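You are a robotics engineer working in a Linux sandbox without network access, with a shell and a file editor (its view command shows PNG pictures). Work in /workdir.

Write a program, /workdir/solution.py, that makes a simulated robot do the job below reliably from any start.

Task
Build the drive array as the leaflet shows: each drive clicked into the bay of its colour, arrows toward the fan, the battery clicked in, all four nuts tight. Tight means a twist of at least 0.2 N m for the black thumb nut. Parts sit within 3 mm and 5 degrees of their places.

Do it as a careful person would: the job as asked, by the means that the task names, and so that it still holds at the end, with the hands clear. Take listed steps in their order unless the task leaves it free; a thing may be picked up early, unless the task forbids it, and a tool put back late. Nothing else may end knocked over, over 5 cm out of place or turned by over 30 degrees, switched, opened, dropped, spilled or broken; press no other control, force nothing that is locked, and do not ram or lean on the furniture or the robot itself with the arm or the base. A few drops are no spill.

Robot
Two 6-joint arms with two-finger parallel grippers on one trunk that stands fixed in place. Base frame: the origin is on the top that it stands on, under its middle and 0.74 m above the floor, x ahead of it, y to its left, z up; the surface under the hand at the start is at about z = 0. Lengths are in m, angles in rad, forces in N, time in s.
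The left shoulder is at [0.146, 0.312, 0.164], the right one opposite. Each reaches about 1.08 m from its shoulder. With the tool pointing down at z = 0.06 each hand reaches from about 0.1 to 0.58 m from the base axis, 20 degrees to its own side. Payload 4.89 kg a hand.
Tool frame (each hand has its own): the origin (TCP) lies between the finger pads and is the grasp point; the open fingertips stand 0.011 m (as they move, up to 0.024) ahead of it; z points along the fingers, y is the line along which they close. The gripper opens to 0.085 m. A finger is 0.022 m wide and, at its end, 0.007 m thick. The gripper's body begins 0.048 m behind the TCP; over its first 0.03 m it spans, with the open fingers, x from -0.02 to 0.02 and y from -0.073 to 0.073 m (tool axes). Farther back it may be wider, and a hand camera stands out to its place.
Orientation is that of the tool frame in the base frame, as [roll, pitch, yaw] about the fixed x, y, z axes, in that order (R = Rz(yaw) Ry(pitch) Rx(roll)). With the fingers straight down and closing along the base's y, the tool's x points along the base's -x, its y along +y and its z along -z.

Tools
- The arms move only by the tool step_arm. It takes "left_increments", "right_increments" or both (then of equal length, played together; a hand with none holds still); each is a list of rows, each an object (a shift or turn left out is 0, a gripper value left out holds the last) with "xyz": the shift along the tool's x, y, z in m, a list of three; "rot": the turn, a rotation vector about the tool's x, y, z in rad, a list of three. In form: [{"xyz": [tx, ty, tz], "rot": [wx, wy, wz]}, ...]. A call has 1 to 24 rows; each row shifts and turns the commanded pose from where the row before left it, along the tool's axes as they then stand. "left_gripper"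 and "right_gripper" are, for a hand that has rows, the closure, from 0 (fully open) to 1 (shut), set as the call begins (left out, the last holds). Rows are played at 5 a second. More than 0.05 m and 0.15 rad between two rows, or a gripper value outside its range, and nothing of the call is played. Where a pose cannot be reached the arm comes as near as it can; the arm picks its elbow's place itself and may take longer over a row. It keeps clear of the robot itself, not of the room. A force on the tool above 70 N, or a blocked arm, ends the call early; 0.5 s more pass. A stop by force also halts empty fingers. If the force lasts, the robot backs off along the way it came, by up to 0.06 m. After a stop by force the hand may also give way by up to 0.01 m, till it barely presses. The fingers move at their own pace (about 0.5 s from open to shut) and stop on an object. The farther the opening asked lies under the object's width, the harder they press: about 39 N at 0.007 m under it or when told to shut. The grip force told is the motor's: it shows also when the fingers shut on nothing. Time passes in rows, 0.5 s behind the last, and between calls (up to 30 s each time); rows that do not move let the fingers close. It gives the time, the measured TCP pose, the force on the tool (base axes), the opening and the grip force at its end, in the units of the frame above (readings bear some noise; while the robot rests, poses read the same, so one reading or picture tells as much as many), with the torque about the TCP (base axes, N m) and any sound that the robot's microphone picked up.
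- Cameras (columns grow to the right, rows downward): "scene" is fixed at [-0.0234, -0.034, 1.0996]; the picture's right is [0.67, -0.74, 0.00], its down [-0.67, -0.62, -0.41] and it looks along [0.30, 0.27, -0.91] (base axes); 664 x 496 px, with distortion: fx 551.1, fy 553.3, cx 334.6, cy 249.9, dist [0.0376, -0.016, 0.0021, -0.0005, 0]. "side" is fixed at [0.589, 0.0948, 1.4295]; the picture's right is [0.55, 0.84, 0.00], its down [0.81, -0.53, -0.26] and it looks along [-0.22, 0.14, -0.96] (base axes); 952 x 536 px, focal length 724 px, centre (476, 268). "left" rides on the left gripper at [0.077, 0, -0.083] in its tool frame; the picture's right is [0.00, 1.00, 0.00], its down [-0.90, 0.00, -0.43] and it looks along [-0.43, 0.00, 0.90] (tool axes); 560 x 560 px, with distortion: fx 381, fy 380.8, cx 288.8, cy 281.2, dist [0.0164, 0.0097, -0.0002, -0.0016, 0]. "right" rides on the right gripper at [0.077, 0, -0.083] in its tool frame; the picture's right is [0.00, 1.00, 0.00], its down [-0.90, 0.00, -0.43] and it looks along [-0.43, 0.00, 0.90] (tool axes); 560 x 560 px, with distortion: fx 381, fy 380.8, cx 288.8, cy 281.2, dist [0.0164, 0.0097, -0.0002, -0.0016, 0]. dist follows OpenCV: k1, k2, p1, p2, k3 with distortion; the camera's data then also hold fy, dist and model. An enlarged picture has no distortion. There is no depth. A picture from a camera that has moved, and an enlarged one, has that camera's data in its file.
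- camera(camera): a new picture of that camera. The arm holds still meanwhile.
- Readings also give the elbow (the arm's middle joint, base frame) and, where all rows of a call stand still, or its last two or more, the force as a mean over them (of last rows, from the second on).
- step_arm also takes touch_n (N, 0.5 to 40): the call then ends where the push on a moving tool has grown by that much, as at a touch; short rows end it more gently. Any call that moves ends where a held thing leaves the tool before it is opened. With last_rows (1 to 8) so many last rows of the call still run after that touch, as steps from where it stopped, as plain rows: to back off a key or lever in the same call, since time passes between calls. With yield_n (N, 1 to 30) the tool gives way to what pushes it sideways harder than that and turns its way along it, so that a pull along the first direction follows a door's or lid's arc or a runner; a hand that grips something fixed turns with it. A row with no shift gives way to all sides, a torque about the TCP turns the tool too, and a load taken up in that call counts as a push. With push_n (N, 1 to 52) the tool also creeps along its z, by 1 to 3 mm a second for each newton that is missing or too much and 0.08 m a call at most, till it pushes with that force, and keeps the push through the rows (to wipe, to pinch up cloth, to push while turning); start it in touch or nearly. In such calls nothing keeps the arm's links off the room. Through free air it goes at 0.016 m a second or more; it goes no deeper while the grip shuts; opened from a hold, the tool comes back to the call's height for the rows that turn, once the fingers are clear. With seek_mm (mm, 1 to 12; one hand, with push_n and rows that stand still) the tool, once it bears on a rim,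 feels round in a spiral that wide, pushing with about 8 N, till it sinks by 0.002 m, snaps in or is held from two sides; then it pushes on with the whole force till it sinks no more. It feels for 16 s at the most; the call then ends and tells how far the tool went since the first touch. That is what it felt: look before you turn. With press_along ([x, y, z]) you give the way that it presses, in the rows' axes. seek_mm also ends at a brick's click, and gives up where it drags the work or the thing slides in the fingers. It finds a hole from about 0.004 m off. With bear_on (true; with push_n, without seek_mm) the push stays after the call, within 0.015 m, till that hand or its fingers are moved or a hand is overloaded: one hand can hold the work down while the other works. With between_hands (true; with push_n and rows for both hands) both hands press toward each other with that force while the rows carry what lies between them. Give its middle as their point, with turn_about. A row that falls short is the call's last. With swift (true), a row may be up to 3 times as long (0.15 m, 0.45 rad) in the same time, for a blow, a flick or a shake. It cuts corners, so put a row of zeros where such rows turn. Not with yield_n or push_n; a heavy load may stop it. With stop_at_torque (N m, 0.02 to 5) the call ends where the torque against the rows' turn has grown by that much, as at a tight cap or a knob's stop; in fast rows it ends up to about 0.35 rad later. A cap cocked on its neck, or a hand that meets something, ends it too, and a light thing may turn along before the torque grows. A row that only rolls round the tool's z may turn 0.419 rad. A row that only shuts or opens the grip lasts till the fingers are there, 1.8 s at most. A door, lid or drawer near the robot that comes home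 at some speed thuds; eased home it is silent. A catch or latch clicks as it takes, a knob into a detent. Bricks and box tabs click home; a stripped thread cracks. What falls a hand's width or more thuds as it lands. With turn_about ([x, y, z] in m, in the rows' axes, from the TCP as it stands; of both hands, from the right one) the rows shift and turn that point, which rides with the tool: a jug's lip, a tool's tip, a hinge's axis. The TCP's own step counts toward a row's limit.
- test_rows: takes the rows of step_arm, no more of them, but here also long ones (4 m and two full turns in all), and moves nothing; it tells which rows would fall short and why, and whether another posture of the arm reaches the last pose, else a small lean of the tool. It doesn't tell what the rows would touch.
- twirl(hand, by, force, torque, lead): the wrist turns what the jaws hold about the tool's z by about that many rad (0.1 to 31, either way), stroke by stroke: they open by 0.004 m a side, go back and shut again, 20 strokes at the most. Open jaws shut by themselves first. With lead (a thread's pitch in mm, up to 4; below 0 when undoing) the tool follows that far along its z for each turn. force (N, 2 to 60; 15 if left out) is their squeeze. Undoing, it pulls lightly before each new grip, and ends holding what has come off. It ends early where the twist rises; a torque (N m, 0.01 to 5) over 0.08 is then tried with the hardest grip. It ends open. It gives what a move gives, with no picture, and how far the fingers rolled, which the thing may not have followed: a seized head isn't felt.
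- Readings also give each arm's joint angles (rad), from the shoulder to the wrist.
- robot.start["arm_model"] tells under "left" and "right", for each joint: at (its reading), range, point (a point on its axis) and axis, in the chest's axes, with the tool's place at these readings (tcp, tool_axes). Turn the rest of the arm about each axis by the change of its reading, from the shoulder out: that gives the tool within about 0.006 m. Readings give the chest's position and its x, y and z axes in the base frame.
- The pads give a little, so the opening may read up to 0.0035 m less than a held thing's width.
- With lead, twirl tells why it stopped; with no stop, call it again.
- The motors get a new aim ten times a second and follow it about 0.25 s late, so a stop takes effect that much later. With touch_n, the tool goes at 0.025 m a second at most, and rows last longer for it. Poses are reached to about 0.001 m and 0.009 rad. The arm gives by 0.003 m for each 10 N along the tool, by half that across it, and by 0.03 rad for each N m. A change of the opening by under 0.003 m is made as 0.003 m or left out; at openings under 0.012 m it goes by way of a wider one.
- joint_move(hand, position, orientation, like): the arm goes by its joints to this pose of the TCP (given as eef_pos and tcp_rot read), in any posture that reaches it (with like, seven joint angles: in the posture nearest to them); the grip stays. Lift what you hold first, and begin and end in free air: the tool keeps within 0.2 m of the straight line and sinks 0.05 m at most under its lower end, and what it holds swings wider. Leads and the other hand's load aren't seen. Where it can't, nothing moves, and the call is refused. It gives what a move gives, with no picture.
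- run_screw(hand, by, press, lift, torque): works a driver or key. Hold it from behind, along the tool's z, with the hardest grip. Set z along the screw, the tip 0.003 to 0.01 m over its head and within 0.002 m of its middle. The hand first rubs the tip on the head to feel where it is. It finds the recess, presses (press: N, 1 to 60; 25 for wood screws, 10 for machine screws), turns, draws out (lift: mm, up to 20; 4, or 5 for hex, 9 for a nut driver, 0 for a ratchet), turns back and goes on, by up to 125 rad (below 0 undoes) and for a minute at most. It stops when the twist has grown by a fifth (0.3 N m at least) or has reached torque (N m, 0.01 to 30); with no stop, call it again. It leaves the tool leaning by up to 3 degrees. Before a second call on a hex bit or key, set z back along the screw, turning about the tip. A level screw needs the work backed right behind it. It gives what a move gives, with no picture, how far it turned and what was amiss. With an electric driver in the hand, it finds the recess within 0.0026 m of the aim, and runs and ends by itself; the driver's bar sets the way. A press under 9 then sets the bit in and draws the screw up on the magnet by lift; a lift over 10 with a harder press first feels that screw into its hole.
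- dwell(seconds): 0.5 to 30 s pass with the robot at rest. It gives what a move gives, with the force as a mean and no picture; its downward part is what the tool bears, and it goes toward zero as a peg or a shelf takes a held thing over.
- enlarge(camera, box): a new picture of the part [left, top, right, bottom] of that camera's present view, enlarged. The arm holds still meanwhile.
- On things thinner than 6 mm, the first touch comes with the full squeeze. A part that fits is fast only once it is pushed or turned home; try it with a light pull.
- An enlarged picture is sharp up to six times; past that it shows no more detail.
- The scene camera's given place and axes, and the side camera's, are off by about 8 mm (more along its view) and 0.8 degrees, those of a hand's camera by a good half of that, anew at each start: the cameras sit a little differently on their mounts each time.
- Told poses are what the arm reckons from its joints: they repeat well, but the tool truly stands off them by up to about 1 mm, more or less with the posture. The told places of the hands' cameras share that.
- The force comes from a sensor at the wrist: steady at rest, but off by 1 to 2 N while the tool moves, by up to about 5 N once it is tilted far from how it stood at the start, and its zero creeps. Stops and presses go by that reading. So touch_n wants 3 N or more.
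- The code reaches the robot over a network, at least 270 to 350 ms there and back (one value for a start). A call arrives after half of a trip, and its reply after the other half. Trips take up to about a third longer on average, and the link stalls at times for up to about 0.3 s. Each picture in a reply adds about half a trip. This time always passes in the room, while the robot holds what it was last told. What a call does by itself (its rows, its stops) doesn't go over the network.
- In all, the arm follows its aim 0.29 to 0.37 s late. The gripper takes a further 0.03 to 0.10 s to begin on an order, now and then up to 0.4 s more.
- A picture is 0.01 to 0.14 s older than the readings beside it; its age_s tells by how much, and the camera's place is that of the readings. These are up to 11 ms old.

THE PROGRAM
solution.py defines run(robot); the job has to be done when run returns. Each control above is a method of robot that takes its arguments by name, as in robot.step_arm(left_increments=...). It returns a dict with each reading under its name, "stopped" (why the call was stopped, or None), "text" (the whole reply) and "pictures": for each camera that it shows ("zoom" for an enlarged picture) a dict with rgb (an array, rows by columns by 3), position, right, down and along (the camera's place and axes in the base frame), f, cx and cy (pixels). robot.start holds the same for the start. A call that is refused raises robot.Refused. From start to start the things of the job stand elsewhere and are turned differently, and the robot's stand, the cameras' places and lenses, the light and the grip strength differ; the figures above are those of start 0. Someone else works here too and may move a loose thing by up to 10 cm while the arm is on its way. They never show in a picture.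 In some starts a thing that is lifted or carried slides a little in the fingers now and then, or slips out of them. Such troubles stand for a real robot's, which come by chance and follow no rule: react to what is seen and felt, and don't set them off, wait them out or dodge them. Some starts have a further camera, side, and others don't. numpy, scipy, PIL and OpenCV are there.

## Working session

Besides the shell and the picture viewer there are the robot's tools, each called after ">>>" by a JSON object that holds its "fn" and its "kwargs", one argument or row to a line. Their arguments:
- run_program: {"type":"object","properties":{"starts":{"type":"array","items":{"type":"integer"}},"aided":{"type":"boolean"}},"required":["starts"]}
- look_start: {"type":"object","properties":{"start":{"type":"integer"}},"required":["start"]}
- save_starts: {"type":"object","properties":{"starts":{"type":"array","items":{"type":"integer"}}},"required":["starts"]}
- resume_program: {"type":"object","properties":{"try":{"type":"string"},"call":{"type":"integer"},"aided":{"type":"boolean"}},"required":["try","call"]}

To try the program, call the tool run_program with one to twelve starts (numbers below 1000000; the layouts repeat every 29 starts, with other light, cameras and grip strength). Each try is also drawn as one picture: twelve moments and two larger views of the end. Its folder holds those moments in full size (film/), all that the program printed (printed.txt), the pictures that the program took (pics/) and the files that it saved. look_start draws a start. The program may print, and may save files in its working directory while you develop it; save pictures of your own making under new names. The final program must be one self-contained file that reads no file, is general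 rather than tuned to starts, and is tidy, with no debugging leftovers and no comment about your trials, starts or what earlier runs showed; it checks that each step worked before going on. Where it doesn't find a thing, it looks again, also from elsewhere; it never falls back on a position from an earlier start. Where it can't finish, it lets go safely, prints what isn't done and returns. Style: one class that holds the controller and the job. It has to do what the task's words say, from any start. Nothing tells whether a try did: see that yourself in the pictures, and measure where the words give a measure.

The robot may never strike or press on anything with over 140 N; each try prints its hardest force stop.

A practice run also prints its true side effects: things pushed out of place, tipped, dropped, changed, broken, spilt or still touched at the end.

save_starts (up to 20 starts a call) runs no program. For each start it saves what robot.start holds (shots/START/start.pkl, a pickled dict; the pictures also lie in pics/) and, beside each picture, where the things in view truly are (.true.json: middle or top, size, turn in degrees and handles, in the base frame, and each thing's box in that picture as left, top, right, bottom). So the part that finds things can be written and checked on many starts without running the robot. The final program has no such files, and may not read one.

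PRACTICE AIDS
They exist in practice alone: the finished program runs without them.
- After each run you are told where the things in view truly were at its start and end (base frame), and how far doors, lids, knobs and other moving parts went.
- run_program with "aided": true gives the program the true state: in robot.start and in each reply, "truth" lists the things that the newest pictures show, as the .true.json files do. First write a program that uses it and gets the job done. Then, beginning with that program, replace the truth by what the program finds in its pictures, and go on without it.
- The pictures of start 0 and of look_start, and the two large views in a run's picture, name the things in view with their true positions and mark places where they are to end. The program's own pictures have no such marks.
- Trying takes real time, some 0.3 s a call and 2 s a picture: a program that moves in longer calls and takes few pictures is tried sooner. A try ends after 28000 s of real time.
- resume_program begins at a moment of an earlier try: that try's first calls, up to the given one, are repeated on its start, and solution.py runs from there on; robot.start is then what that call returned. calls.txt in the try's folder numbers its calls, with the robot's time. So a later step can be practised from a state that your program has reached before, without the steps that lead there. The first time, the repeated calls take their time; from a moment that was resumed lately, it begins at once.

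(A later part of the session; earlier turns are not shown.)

```bash
cd /workdir; cat src/e_job.py src/f_run.py
```

```text
    # ------------------------------------------------------------ handling a part

    def take(self, part, way):
        """Checks from above that the part is still there, and grips it."""
        part.pose, grip = way.source, way.grip
        if not self.travel(backed(part.pose @ grip.pose, self.hover(part)), grip.gap):
            self.shunned.append(part.pose @ grip.pose)
            raise RuntimeError('the hand cannot get over it')
        views, solids = [self.photo(self.surroundings(part, 0.012))], self.solids(part)
        starts = [part.pose @ pose(shift) for shift in ((0, 0, 0), (0.002, 0.002, 0), (-0.002, -0.002, 0), (0.002, -0.002, 0), (-0.002, 0.002, 0))]
        score, T = best_fit(views, SHAPES[part.kind], starts, (0.002, 0.002, 0.001, 0.015, 0.015, 0.05), solids, 0.003)
        if score < 0.5 or (part.kind in DRIVES and T[2, 2] > 0.9 and support(views, SHAPES[part.kind], T @ spin(np.pi), solids) > score):
            part.support = 0
            raise RuntimeError('it is not where it was')
        part.pose, take = T, T @ grip.pose
        self.settle(backed(take, 0.035), (0, 0, 0.02))
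        goal = shifted(self.aim[self.hand], take[:3, 3] - backed(take, 0.035)[:3, 3])
        if not self.glide(goal, stride=0.005, touch_n=5, rest=1):
            self.shunned.append(take)
            if apart(self.tool(), take)[0] > 0.003:
                raise RuntimeError('the fingers met something on their way down')
            self.rise(0.002)
        self.follow([], 0, rest=4)
        if abs(self.opening() - grip.width) > 0.0025:
            self.follow([], grip.gap, rest=3)
            raise RuntimeError('the fingers did not get hold of it')
        nominal = inverse(grip.pose)
        part.in_hand = shifted(nominal, ((inverse(self.tool()) @ T)[:3, 3] - nominal[:3, 3]) * (1, 0, 1))
        part.grip, part.source, self.held, self.heard = grip, T, part, ''

    def lift(self):
        if not self.rise(LIFT, stride=0.007, touch_n=15, rest=0):
            self.release()
            raise RuntimeError('it is stuck')

    def measure(self, points):
        """Finds how the held part sits in the fingers, where it may have slid or sagged; returns the view."""
        part = self.held
        view = self.photo(np.r_[self.surroundings(part, 0.012), points])
        expected = view.tool @ part.in_hand
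        closing = np.abs(expected[:3, :3].T @ view.tool[:3, 1])
        give = np.r_[0.0007 * closing + (0.0007 if part.kind == 'plate' else 0.002) * (1 - closing), 0.008 + 0.03 * closing]
        form, solids = SHAPES[part.kind], self.solids(part)
        pads = view.tool @ pose((0, 0, finger_lead(part.grip.width) - 0.008))
        sagged = [pads @ lean(angle) @ inverse(pads) @ expected for angle in (-0.21, -0.14, -0.07, 0.07, 0.14, 0.21)]
        score, T = best_fit([view], form, [raised(expected, -slide) for slide in np.arange(-1, 6) * 0.0025] + sagged, give, solids, 0.002)
        if score < 0.62:
            chance = np.random.default_rng(0)
            starts = [pads @ pose(chance.normal(0, 0.003, 3) * (1, 0, 1)) @ lean(chance.normal(0, 0.15)) @ inverse(pads) @ raised(expected, -0.004)
                      for _ in range(40)]
            score, T = best_fit([view], form, [T] + starts, 3 * give, solids, 0.003)
        if score > 0.45:
            part.in_hand, part.pose = inverse(view.tool) @ T, T
        return view

    def foot_height(self, part, goal):
        """How high the held part is over its goal."""
        return (self.tool() @ part.in_hand)[2, 3] - goal[2, 3]

    def release(self):
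        gap, self.held = min(self.held.grip.width + 0.007, OPEN), None
        self.follow([], gap, rest=3)

    def set_down(self, goals):
        """Sets the held part down at the first of the goals that the hand can get to, or else where it came from."""
        part = self.held
        goals = [*goals, part.source]
        puts = np.array(goals) @ inverse(part.in_hand)
        room = self.clearance(self.hand, raised(puts, 0.002), min(part.grip.width + 0.007, OPEN), self.obstacles(part))
        for k in [*np.flatnonzero(room[:-1] > -0.002)[:8], -1]:
            if self.travel(raised(puts[k], LIFT)):
                self.measure(np.empty((0, 3)))
                self.glide(raised(goals[k] @ inverse(part.in_hand), 0.012), stride=0.02)
                break
        self.rise(-self.foot_height(part, goals[k]) - 0.008, stride=0.003, touch_n=3.5)
        self.release()
        part.sure = False
        self.glide(backed(self.aim[self.hand], 0.05), stride=0.02)

    def turn_up(self, part):
        """Sets a part that cannot be taken straight to its place down on a free spot: upright, or else with room to turn it."""
        for stances in ([np.eye(4)], lying(part.kind), [lean(np.pi)]):
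            goals = [goal for goal in self.resting_places(part, stances) if goal[2, 2] > 0.9 or self.can_turn(part, goal)]
            if way := self.choose(part, turning_grips(part.kind), goals, 0.015):
                self.take(part, way)
                self.lift()
                self.set_down([goals[way.goal], *goals])
                return True
        return False

    def drag(self, part):
        """Draws a lying part that no grip can reach toward free space, under the shut fingertips."""
        plumb = part.pose[:3, 3] + np.linspace(0.08, 0, 81)[:, None] * UP
        top = plumb[np.argmax(box_gaps(plumb, boxes_of([part])) <= 0)]
        points, crowd, boxes = load_points(part.kind, part.pose), self.crowd(part), self.obstacles(part)
        shifts = sorted(sides_of(ring(0.1, 16), 0)[0], key=lambda shift: -box_gaps(points + shift * [[[0.3]], [[0.6]], [[1]]], crowd).min(1).sum())
        tips = np.array([pose(top) @ spin(yaw) @ DOWN @ lean(tilt) @ pose((0, 0, -finger_lead(0)))
                         for tilt in (0, 0.35, -0.35, 0.6, -0.6) for yaw in np.arange(8) * np.pi / 4])
        for hand, shift in itertools.product(sorted(HANDS, key=lambda hand: hand != self.hand), shifts[:3]):
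            spare = self.clearance(hand, [*tips, *shifted(tips, shift), *raised(tips, 0.03)], 0, boxes).reshape(3, -1).min(0)
            for tip in tips[spare > 0][:12]:
                if self.in_reach(hand, raised(tip, 0.03), 0, [tip, shifted(tip, shift)]) and self.travel(raised(tip, 0.03), 0):
                    self.rise(-0.036, stride=0.003, touch_n=3.5)
                    self.play(rows_along(self.aim[hand], line(self.aim[hand], shifted(self.aim[hand], shift), 0.004)), push_n=4)
                    self.rise(0.05)
                    self.look_again(part)
                    return True
        return False

    def target(self, part, seat, view):
        """Where the part belongs, going by a view from above that place."""
        if part.kind in BAYS or part.kind == 'sleeve':
            self.track_chassis(view)
        if part.kind in ROUND:
            top = self.chassis @ pose((*seat[:2, 3], POST_TOP))
            for span in (1, 5):
                starts = [top @ pose((x, y, 0)) for x, y in itertools.product(np.arange(-span, span + 1) * 0.0015, repeat=2)]
                score, T = best_fit([view], SHAPES['post'], starts, (0.002, 0.002, 0.0003, 0.003, 0.003, 0.01), self.solids(), 0.001)
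                if score > 0.55:
                    self.move_chassis(shifted(self.chassis, (T - top)[:3, 3]))
                if score > 0.55 or part.kind == 'sleeve':
                    break
            else:
                raise RuntimeError('its post is not to be seen')
        return self.chassis @ seat

    def feel_in(self):
        """Lets the hand feel for the opening under the part that it has set on a rim."""
        self.play([{}] * 3, push_n=9, seek_mm=3, press_along=(-self.tool()[2, :3]).tolist())

    def straighten(self, part, goal, depth):
        """Eases a part that has gone in askew a little way back and into line with its place."""
        self.glide(raised(goal @ inverse(part.in_hand), min(self.foot_height(part, goal) + 0.004, depth - 0.005)))

    def rock(self):
        """Wiggles the held plate under a light push, so that no corner stays caught on a post's shoulder."""
        moves = ('rot', (0, 0, 0.009)), ('xyz', (0, 0.001, 0)), ('xyz', (0.001, 0, 0))
        for reach in (1, 2):
            self.play([{key: [times * reach * value for value in move]} for key, move in moves for times in (1, 0, -2, 0, 1, 0, 0)], push_n=5)

    def enter(self, part, seat, depth):
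        """Lines the held part up with its bay or post and lowers it till it is surely in."""
        kind, foot = part.kind, pose((0, 0, -SIZES[part.kind][2] / 2))
        rim = depth - (0.002 if kind == 'nut' else 0.0035)
        for attempt in range(5):
            over = raised(self.chassis @ seat @ inverse(part.in_hand), depth + (0.04 if kind in ROUND else 0.02))
            if not (self.glide(over) if attempt else self.travel(over)):
                raise RuntimeError('the hand cannot get to its place')
            mouth = raised(self.chassis @ seat @ foot, depth)
            view = self.measure(box_points(mouth, (0.03, 0.03, 0.02) if kind == 'nut' else (0.13, 0.11, 0.01)))
            if kind == 'nut' and (slant(part.in_hand) > 0.06 or abs(part.in_hand[0, 3]) > 0.0025):
                raise RuntimeError('it sits askew in the fingers')
            goal = self.target(part, seat, view)
            self.settle(raised(goal @ inverse(part.in_hand), depth + 0.006), (part.in_hand @ foot)[:3, 3])
            self.rise(-0.015, stride=0.002, touch_n=4)
            if self.foot_height(part, goal) > rim and attempt >= (2 if kind in BAYS else 0 if kind == 'nut' else 1):
                self.feel_in()
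                if kind in BAYS and self.foot_height(part, goal) < rim:
                    self.straighten(part, goal, depth)
            if self.foot_height(part, goal) < rim and np.linalg.norm((part.pose - goal)[:2, 3]) < 0.005:
                return
            self.rise(max(depth - self.foot_height(part, goal), 0) + 0.012, rest=0)
        raise RuntimeError('it does not go in')

    def offset(self, part):
        """Looks at a part that has been let go in its place, and tells how it stands off that."""
        frame = self.surroundings(part, 0.045 if part.kind in BAYS or part.kind == 'sleeve' else 0.015)
        views = self.views_round(part.pose[:3, 3], 0.33, frame) if part.kind == 'plate' else [self.photo(frame)]
        if part.kind in BAYS or part.kind == 'sleeve':
            self.track_chassis(views[0])
        home = self.chassis @ part.seat
        twists = (0, 0.17, 0.35) if part.kind == 'nut' else (0,)
        starts = [raised(home, height) @ spin(twist) for height in (0, 0.003, 0.006, 0.01) for twist in twists]
        give = (0.0015, 0.0015, 0.003, 0.02, 0.02, 0.2 if part.kind == 'nut' else 0.02)
        score, T = best_fit(views, SHAPES[part.kind], starts, give, self.solids(part), 0.002)
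        if score < 0.5:
            raise RuntimeError('it is not to be seen in its place')
        part.pose = T
        return inverse(home) @ T

    def press(self, part):
        """Presses a part in its bay home from above with the shut fingers."""
        top = apply(part.pose, (0, 0, SIZES[part.kind][2] / 2))
        self.glide(shifted(self.aim[self.hand], top + 0.03 * UP - apply(self.aim[self.hand], (0, 0, finger_lead(0)))), gap=0, rest=4)
        self.rise(-0.043, stride=0.003, touch_n=32 if part.kind in CLICKING else 12, rest=3)
        self.rise(0.05, gap=part.grip.gap)

    def push_home(self, part):
        """Pushes the entered part down, lets it go, and checks that it has clicked and sits in its place."""
        clicks, goal = part.kind in CLICKING, self.chassis @ part.seat
        for _ in range(4):
            self.rise(-self.foot_height(part, goal) - (0.011 if clicks else 0.002), stride=0.004, touch_n=30 if clicks else 12, rest=3)
            if self.foot_height(part, goal) < 0.008:
                break
            if part.kind not in BAYS:
                self.feel_in()
        if part.kind == 'plate':
            self.rock()
        self.rise(self.tool()[2, 3] - self.aim[self.hand][2, 3] + 0.0005, rest=1)
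        self.release()
        self.rise(0.06)
        for pressed in range(3):
            if is_home(part.kind, self.offset(part)) and (pressed == 2 or not clicks or 'snap' in self.heard):
                return
            if pressed == 2 or part.kind not in BAYS:
                raise RuntimeError('it does not sit in its place')
            self.press(part)

    def tighten(self, part):
        """Runs the entered nut down its post and tightens it."""
        self.held, arm = None, self.arms[self.hand]
        for _ in range(4):
            self.note(self.robot.twirl(hand=self.hand, by=25, lead=PITCH_MM, torque=NUT_TORQUE))
            self.aim[self.hand], tight = self.tool(), 'rose to the torque' in self.now['text']
            roll = posture_for(arm, self.tool())[5]
            self.glide(raised(self.tool(), 0.02) @ spin(np.clip(roll, arm.low[5] + 0.1, arm.high[5] - 0.1) - roll), gap=0.04)
            if is_home('nut', self.offset(part)) and tight:
                self.rise(0.04)
                return
            upright = pose(part.pose[:3, 3]) @ spin(heading(self.tool() @ DOWN))
            self.settle(upright @ DOWN @ pose((0, 0, 0.004 - finger_lead(0.026))), (0, 0, 0.02))
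        raise RuntimeError('it does not get tight')

    def install(self, part):
        """Takes a part to its place and returns True, or sets it down better for the next attempt."""
        seats, depth = self.seats(part.kind)
        begun = [seat for seat in seats if is_entered(part.kind, inverse(self.chassis @ seat) @ part.pose, depth)]
        way = self.choose(part, seating_grips(part.kind), [self.chassis @ seat for seat in begun or seats], depth)
        if way is None:
            if self.turn_up(part) or ((part.kind in ('nut', 'plate') or slant(part.pose) > 0.3) and self.drag(part)):
                return False
            raise RuntimeError('no grip on it is in reach')
        seat = (begun or seats)[way.goal]
        if part.kind == 'plate' and not begun and self.travel(raised(self.chassis @ seat @ way.grip.pose, 0.15), OPEN):
            self.track_chassis(self.photo(box_points(self.chassis @ pose((0, 0, 0.05)), (0.15, 0.29, 0.1))))
        self.take(part, way)
        if not begun:
            self.lift()
            self.enter(part, seat, depth)
        elif part.kind not in ROUND:
            self.straighten(part, self.chassis @ seat, depth)
        part.seat = seat
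        if part.kind == 'nut':
            self.tighten(part)
        else:
            self.push_home(part)
        part.pose = self.chassis @ seat
        return True

    def recover(self, part):
        """Frees the hand after a mishap and finds out where the part is now."""
        self.forget(part)
        self.parts.append(part)
        part.seat = None
        if self.held:
            with contextlib.suppress(RuntimeError):
                self.rise(0.02)
                self.set_down(self.resting_places(part, [np.eye(4)]))
                return
        self.glide(backed(self.aim[self.hand], 0.04), stride=0.02)
        if not (part.support and self.inspect(part)):
            self.look_again(part)

    # ------------------------------------------------------------ the job

    def prepare(self):
        for self.hand in HANDS:
            self.withdraw()
        self.change_hands()
        self.find_chassis()
        self.unseen = 0.135
        self.calibrate()
        self.scan(*self.survey(), dict.fromkeys(sum(STEPS, ())))
        self.unseen = -1
        self.change_hands()
        self.calibrate()

    def do_step(self, kinds):
        """Installs the parts of one step of the leaflet; one that keeps giving trouble waits till after the others."""
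        waiting, mishaps = list(kinds), 0
        for _ in range(3 * len(kinds) + 12):
            part = self.find(waiting[0])
            if part is None:
                raise RuntimeError(f'no loose part is to be found for: {waiting[0]}')
            try:
                if self.install(part):
                    waiting, mishaps = waiting[1:], 0
            except (RuntimeError, self.robot.Refused) as trouble:
                print(f'{part.kind}: {trouble}')
                self.recover(part)
                mishaps += 1
                if mishaps % 3 == 0:
                    waiting.append(waiting.pop(0))
            if not waiting:
                return
        raise RuntimeError('too many attempts have failed')

    def work(self):
        try:
            self.prepare()
            for kinds in STEPS:
                self.do_step(kinds)
            print('The drive array is built.')
        except (RuntimeError, self.robot.Refused) as trouble:
            missing = list(sum(STEPS, ()))
            for part in self.parts:
                if part.seat is not None:
                    missing.remove(part.kind)
            print(f'Stopped: {trouble}. Not done: {", ".join(missing)}.')
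        if self.held:
            self.set_down([])
        self.rise(0.08)


def run(robot):
    DriveArrayJob(robot).work()
```

```bash
cd /workdir; cat src/b_vision.py src/b2_shapes.py
```

```text
# ---------------------------------------------------------------- pictures

def told_pose(picture):
    """The camera's pose as the robot tells it: x to the picture's right, y down, z along the view."""
    axes = np.array([picture['right'], picture['down'], picture['along']]).T
    return pose(picture['position'], Rotation.from_matrix(axes).as_rotvec())


def make_view(picture, correction, balls):
    """An undistorted picture with its camera, its edges, and the pixels that the robot (balls that cover it) leaves clear."""
    smooth = cv2.GaussianBlur(picture['rgb'].astype(np.float32), (0, 0), np.clip(picture['f'] / 1000, 0.7, 1.5))
    view = Record(told=told_pose(picture), camera=told_pose(picture) @ correction, f=picture['f'], rgb=smooth, edges=edge_field(smooth),
                  centre=np.array([picture['cx'], picture['cy']]) - 0.5)
    covered = np.zeros(smooth.shape[:2], np.uint8)
    for pixel, depth, radius in zip(project(view, balls[:, :3]), apply(inverse(view.camera), balls[:, :3])[:, 2], balls[:, 3]):
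        if depth > 1.5 * radius:
            cv2.circle(covered, pixel.round().astype(int).tolist(), int(view.f * radius / depth), 1, -1)
    view.clear = covered == 0
    return view


def brightness(rgb):
    return np.maximum(np.maximum(rgb[..., 0], rgb[..., 1]), rgb[..., 2])


def edge_field(rgb):
    """Squared colour gradients at twice their angle, so that their sign drops out, relative to the brightness around."""
    gx, gy = (cv2.Sobel(rgb, -1, *order, scale=1 / 8) for order in ((1, 0), (0, 1)))
    level = cv2.GaussianBlur(brightness(rgb), (0, 0), 5) + 25
    return np.stack([dot(gx, gx) - dot(gy, gy), 2 * dot(gx, gy)], -1) / level[..., None] ** 2


def project(view, points):
    seen = apply(inverse(view.camera), points)
    return view.f * seen[..., :2] / np.maximum(seen[..., 2:], 1e-3) + view.centre


def on_level(view, pixels, height):
    """Where the rays through pixels meet a level plane."""
    rays = np.concatenate([(pixels - view.centre) / view.f, np.ones_like(pixels[..., :1])], -1) @ view.camera[:3, :3].T
    return view.camera[:3, 3] + rays * (height - view.camera[2, 3]) / rays[..., 2:]


def in_frame(view, pixels, border=3):
    return np.all((pixels > border) & (pixels < np.array(view.rgb.shape[1::-1]) - 1 - border), axis=-1)


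def look_up(image, pixels):
    grid = np.atleast_3d(pixels[None] if pixels.ndim == 2 else pixels).astype(np.float32)
    return cv2.remap(image, grid, None, cv2.INTER_LINEAR).reshape(*pixels.shape[:-1], -1)


def hue_match(rgb, colour):
    """From 0 to 1, how well pixels fit one of the kit's strong colours."""
    hue, saturation, value = np.moveaxis(cv2.cvtColor(np.float32(rgb).reshape(1, -1, 3), cv2.COLOR_RGB2HSV)[0], -1, 0)
    middle, width, least = HUES[colour]
    match = np.clip(1.5 - np.abs((hue - middle + 180) % 360 - 180) / width, 0, 1) * np.clip((saturation - least) / 0.1 + 0.5, 0, 1)
    return (match * (value > 20)).reshape(np.shape(rgb)[:-1])


def label_places():
    return [(colour, np.array([side * LABEL_X, BAYS[colour], 0])) for colour in DRIVES for side in (-1, 1)]


def find_labels(view):
    """The chassis' pose and the pixels of its colour labels, as (pose, {label number: pixel}); None if not seen."""
    blobs, grain = [], (view.camera[2, 3] - DECK) / view.f
    for colour in DRIVES:
        mask = (hue_match(view.rgb, colour) > 0.5).astype(np.uint8)
        for contour in cv2.findContours(mask, cv2.RETR_EXTERNAL, cv2.CHAIN_APPROX_NONE)[0]:
            if len(contour) > 12 and in_frame(view, contour).all():
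                rim = on_level(view, contour[:, 0].astype(float), DECK)[:, :2].astype(np.float32) * 1000
                sides, moments = np.sort(cv2.minAreaRect(rim)[1]), cv2.moments(rim)
                if np.allclose(sides / 1000 + grain, LABEL, rtol=0.2, atol=grain) and moments['m00'] > 0.75 * sides.prod():
                    blobs.append((colour, np.array([moments['m10'], moments['m01'], 0]) / moments['m00'] / 1000 + UP * DECK))
    places = label_places()
    pairs = [(k, spot) for k, (colour, _) in enumerate(places) for seen, spot in blobs if seen == colour]
    best = None, {}
    for (i, a), (j, b) in itertools.combinations(pairs, 2):
        seen, drawn = b - a, places[j][1] - places[i][1]
        if np.linalg.norm(drawn) > 0.06 and abs(np.linalg.norm(seen) / np.linalg.norm(drawn) - 1) < 0.08:
            T = pose((a + b) / 2) @ spin(np.arctan2(*seen[1::-1]) - np.arctan2(*drawn[1::-1])) @ pose(-(places[i][1] + places[j][1]) / 2)
            found = {k: project(view, spot) for k, spot in pairs if np.linalg.norm(apply(T, places[k][1]) - spot) < 0.006}
            if len(found) > len(best[1]):
                best = T, found
    return best if len(best[1]) >= 5 else None


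def fit_mount(views):
    """The error in the camera's told place, and the chassis' pose, from several views of the labels."""
    sightings = [(view, *found) for view in views if (found := find_labels(view))]
    if len(sightings) < 3:
        return None
    first, places = sightings[0][1], np.array([place for _, place in label_places()])

    def misfit(x):
        correction, chassis = pose(x[:3], x[3:6]), shifted(first @ spin(x[9]), x[6:9])
        rows = [x[:6] / [0.02, 0.02, 0.02, 0.03, 0.03, 0.03], [x[8] / 0.003]]
        for view, _, found in sightings:
            seen = apply(inverse(view.told @ correction) @ chassis, places[list(found)])
            rows.append(((seen[:, :2] - (np.array(list(found.values())) - view.centre) / view.f * seen[:, 2:]) * 1000).ravel())
        return np.concatenate(rows)

    fit = least_squares(misfit, np.zeros(10), x_scale=0.001, loss='soft_l1', f_scale=0.5)
    return pose(fit.x[:3], fit.x[3:6]), shifted(first @ spin(fit.x[9]), fit.x[6:9]), np.median(np.abs(fit.fun[7:])) / 1000


# ---------------------------------------------------------------- shapes, and fitting them to edges in pictures

def ring(diameter, count=24):
    angles = (np.arange(count) + 0.5) * 2 * np.pi / count
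    return np.stack([np.cos(angles), np.sin(angles)], 1) * diameter / 2


def oblong(width, length):
    return np.array([(1, 1), (-1, 1), (-1, -1), (1, -1)]) * (width / 2, length / 2)


def sides_of(outline, height):
    """Starts, ends and outward normals of the sides of a level outline."""
    starts = np.c_[outline, np.full(len(outline), height)]
    ends = np.roll(starts, -1, 0)
    return starts, ends, unit(np.cross(ends - starts, UP))


def edge(start, end, first, second, chamfer=0.0, smooth=False):
    """Rows of samples along an edge: point, direction, the normals of its two faces, chamfer, smoothness."""
    length = np.linalg.norm(end - start)
    count = max(1, round(np.sqrt(length / 0.0008) - 1.2))
    return [np.r_[start + (end - start) * (k + 0.5) / count, (end - start) / length, first, second, chamfer, smooth]
            for k in range(count)]


def mark(outline, height, normal=UP):
    """The edges of a print or a hole on a level face."""
    return [row for start, end, _ in zip(*sides_of(outline, height)) for row in edge(start, end, normal, normal)], []


def prism(outline, low, high, chamfer=0.0):
    """The edges of an upright prism, and the planes that bound it."""
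    starts, ends, normals = sides_of(outline, low)
    lift, rows = UP * (high - low), []
    for start, end, normal, before in zip(starts, ends, normals, np.roll(normals, 1, 0)):
        rows += edge(start, end, normal, -UP, chamfer) + edge(start + lift, end + lift, normal, UP, chamfer)
        rows += edge(start, start + lift, normal, before, chamfer, len(outline) > 4)
    return rows, [np.r_[np.c_[normals, dot(normals, starts)], [(0, 0, 1, high), (0, 0, -1, -low)]]]


def shape(*pieces):
    return Record(edges=np.array([row for rows, _ in pieces for row in rows]), solids=[solid for _, solids in pieces for solid in solids])


def arrows():
    return [np.array([(0, -0.0048), (0.0076, 0.0046), (-0.0076, 0.0046)]) + (x, 0) for x in (-0.0227, 0, 0.0227)]


def make_shapes():
    shapes = {}
    for kind in BAYS:
        width, thickness, height = SIZES[kind]
        prints = [mark(arrow, height / 2) for arrow in arrows() if kind in DRIVES]
        shapes[kind] = shape(prism(oblong(width, thickness), -height / 2, height / 2, 0.0013), *prints)
    for kind, body in (('sleeve', [prism(ring(0.016), -0.043, 0.043)]),
                       ('nut', [prism(ring(0.027, 12), -0.004, 0.008), prism(ring(0.0144, 12), -0.008, -0.004)])):
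        shapes[kind] = shape(*body, *(mark(ring(0.007, 12), end * SIZES[kind][2] / 2, end * UP) for end in (-1, 1)))
    holes = [mark(ring(0.008, 12) + post, 0.0015) for post in POSTS]
    shapes['plate'] = shape(prism(oblong(*SIZES['plate'][:2]), -0.0015, 0.0015), *holes,
                            prism(oblong(*HANDLE[:2]), HANDLE_TOP - HANDLE[2] - 0.0015, HANDLE_TOP - 0.0015, 0.0032))
    slots = [mark(oblong(*np.add(SIZES[kind][:2], 0.0016)) + (0, y), 0) for kind, y in BAYS.items()]
    labels = [mark(oblong(*LABEL) + place[:2], 0) for _, place in label_places()]
    posts = [piece for post in POSTS for piece in (prism(ring(0.006, 16) + post, 0, POST_TOP - 0.001), mark(ring(0.0043, 12) + post, POST_TOP))]
    shapes['chassis'] = shape(*slots, *labels, *posts, mark(oblong(*CHASSIS[:2]), 0))
    shapes['post'] = shape(prism(ring(0.006, 16), -0.011, -0.001), mark(ring(0.0043, 12), 0))
    return shapes


def box_solid(T, size):
    normals = np.r_[T[:3, :3].T, -T[:3, :3].T]
    return np.c_[normals, normals @ T[:3, 3] + np.tile(size, 2) / 2]


def hidden(points, eye, solids):
    """Which points are hidden from the eye by convex solids, each given as rows of (normal, offset)."""
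    if not len(solids) or not len(points):
        return np.zeros(len(points), bool)
    planes, firsts = np.concatenate(solids), np.cumsum([0] + [len(solid) for solid in solids[:-1]])
    rate, room = (eye - points) @ planes[:, :3].T + 1e-12, planes[:, 3] - points @ planes[:, :3].T
    enter = np.maximum.reduceat(np.where(rate < 0, room / rate, 0), firsts, axis=1)
    leave = np.minimum.reduceat(np.where(rate > 0, room / rate, 1), firsts, axis=1)
    return np.any(np.maximum(enter, 0) < leave, axis=1)


def in_sight(view, points, solids):
    """Which points are in the picture, and hidden neither by the robot nor by the solids."""
    pixels = project(view, points)
    seen = in_frame(view, pixels)
    seen[seen] = view.clear[tuple(pixels[seen, ::-1].round().astype(int).T)]
    seen[seen] = ~hidden(points[seen], view.camera[:3, 3], solids)
    return seen


def visible_edges(view, form, T, solids):
    """Points, directions and weights of the edge samples of a shape at pose T that a view shows."""
    point, along, first, second = np.split(form.edges[:, :12], 4, axis=1)
    chamfer, smooth = form.edges[:, 12:13], form.edges[:, 13] > 0
    eye = apply(inverse(T), view.camera[:3, 3])
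    ray = unit(eye - point)
    facing = np.stack([dot(first, ray), dot(second, ray)])
    outline = facing.min(0) <= 0
    inward = np.where(outline[:, None], np.where((np.abs(facing[0]) < np.abs(facing[1]))[:, None], second, first), (first + second) / 2)
    point = point - chamfer * inward
    seen = (facing.max(0) > 0) & (outline | ~smooth) & (np.abs(dot(along, ray)) < 0.998)
    seen[seen] = ~hidden(point[seen], eye, [solid - (0, 0, 0, 0.0012) for solid in form.solids])
    seen[seen] = in_sight(view, apply(T, point[seen]), solids)
    return point[seen], along[seen], np.where(outline | (chamfer[:, 0] == 0), 1, 0.3)[seen]


def nearby_edges(view, form, T, solids, reach):
    """For each visible sample: how a move of the shape shifts it across its edge, and the picture's edges within reach."""
    point, along, weight = visible_edges(view, form, T, solids)
    if len(point) < 3:
        return None
    M = inverse(view.camera) @ T
    seen = apply(M, point)
    plane = unit(np.cross(seen, along @ M[:3, :3].T))
    across, grain = unit(plane[:, :2]), seen[:, 2] * np.linalg.norm(plane[:, :2], axis=1) / view.f
    steps = np.arange(-(half := min(int(reach / grain.min()) + 3, 70)), half + 1.0)
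    found = look_up(view.edges, project(view, apply(T, point))[:, None] + steps[:, None] * across[:, None])
    x, y = across.T[..., None]
    strength = np.sqrt(np.maximum(found[..., 0] * (x * x - y * y) + found[..., 1] * 2 * x * y, 0))
    before, peak, after = strength[:, :-2], strength[:, 1:-1], strength[:, 2:]
    place = steps[1:-1] + np.clip((after - before) / (2 * (2 * peak - before - after) + 1e-9), -0.5, 0.5)
    normal = plane @ M[:3, :3]
    return Record(motion=np.c_[normal, np.cross(point, normal)], weight=weight, grain=grain[:, None], offset=place * grain[:, None],
                  trust=((peak > before) & (peak >= after)) * peak ** 2 / (peak ** 2 + FAINT ** 2), contrast=peak)


def fit_shape(views, form, start, give, solids=(), reach=0.003):
    """The pose near the start at which a shape's edges lie on those in the views; give is how freely it moves, in its own axes."""
    T, stiffness = start, np.diag(1 / np.array(give) ** 2)
    for widths in np.geomspace(reach, 0.0003, 12).reshape(3, 4):
        sights = [sight for view in views if (sight := nearby_edges(view, form, T, solids, 2.5 * widths[0]))]
        moved, move = np.concatenate(step_between(start, T)), np.zeros(6)
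        for width in widths:
            matrix, vector = stiffness.copy(), -stiffness @ moved
            for sight in sights:
                spread = np.maximum(width, 0.7 * sight.grain)
                pull = sight.trust * sight.contrast ** 0.5 * np.exp(-0.5 * ((sight.offset - (sight.motion @ move)[:, None]) / spread) ** 2)
                total = pull.sum(1) + 1e-9
                weighted = sight.motion.T * sight.weight * total / (total + 0.05) / spread[:, 0] ** 2 / 4
                matrix += weighted @ sight.motion
                vector += weighted @ (dot(pull, sight.offset) / total)
            move = np.linalg.solve(matrix, vector)
        T = T @ pose(move[:3], move[3:])
    return T


def support(views, form, T, solids=()):
    """From 0 to 1, how much of what should be seen of a shape's edges the views do show."""
    shown = due = 0
    for view in views:
        if sight := nearby_edges(view, form, T, solids, 0.001):
            near = np.exp(-0.5 * (sight.offset / np.maximum(0.0005, 0.8 * sight.grain)) ** 2)
            shown, due = shown + sight.weight @ (sight.trust * near).max(1), due + sight.weight.sum()
    return shown / (due + 5)


def best_fit(views, form, starts, give, solids=(), reach=0.003):
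    """The best supported of the fits from several starts, as (support, pose)."""
    fits = [fit_shape(views, form, start, give, solids, reach) for start in starts]
    scores = [support(views, form, T, solids) for T in fits]
    return max(scores), fits[np.argmax(scores)]


SHAPES = make_shapes()
```

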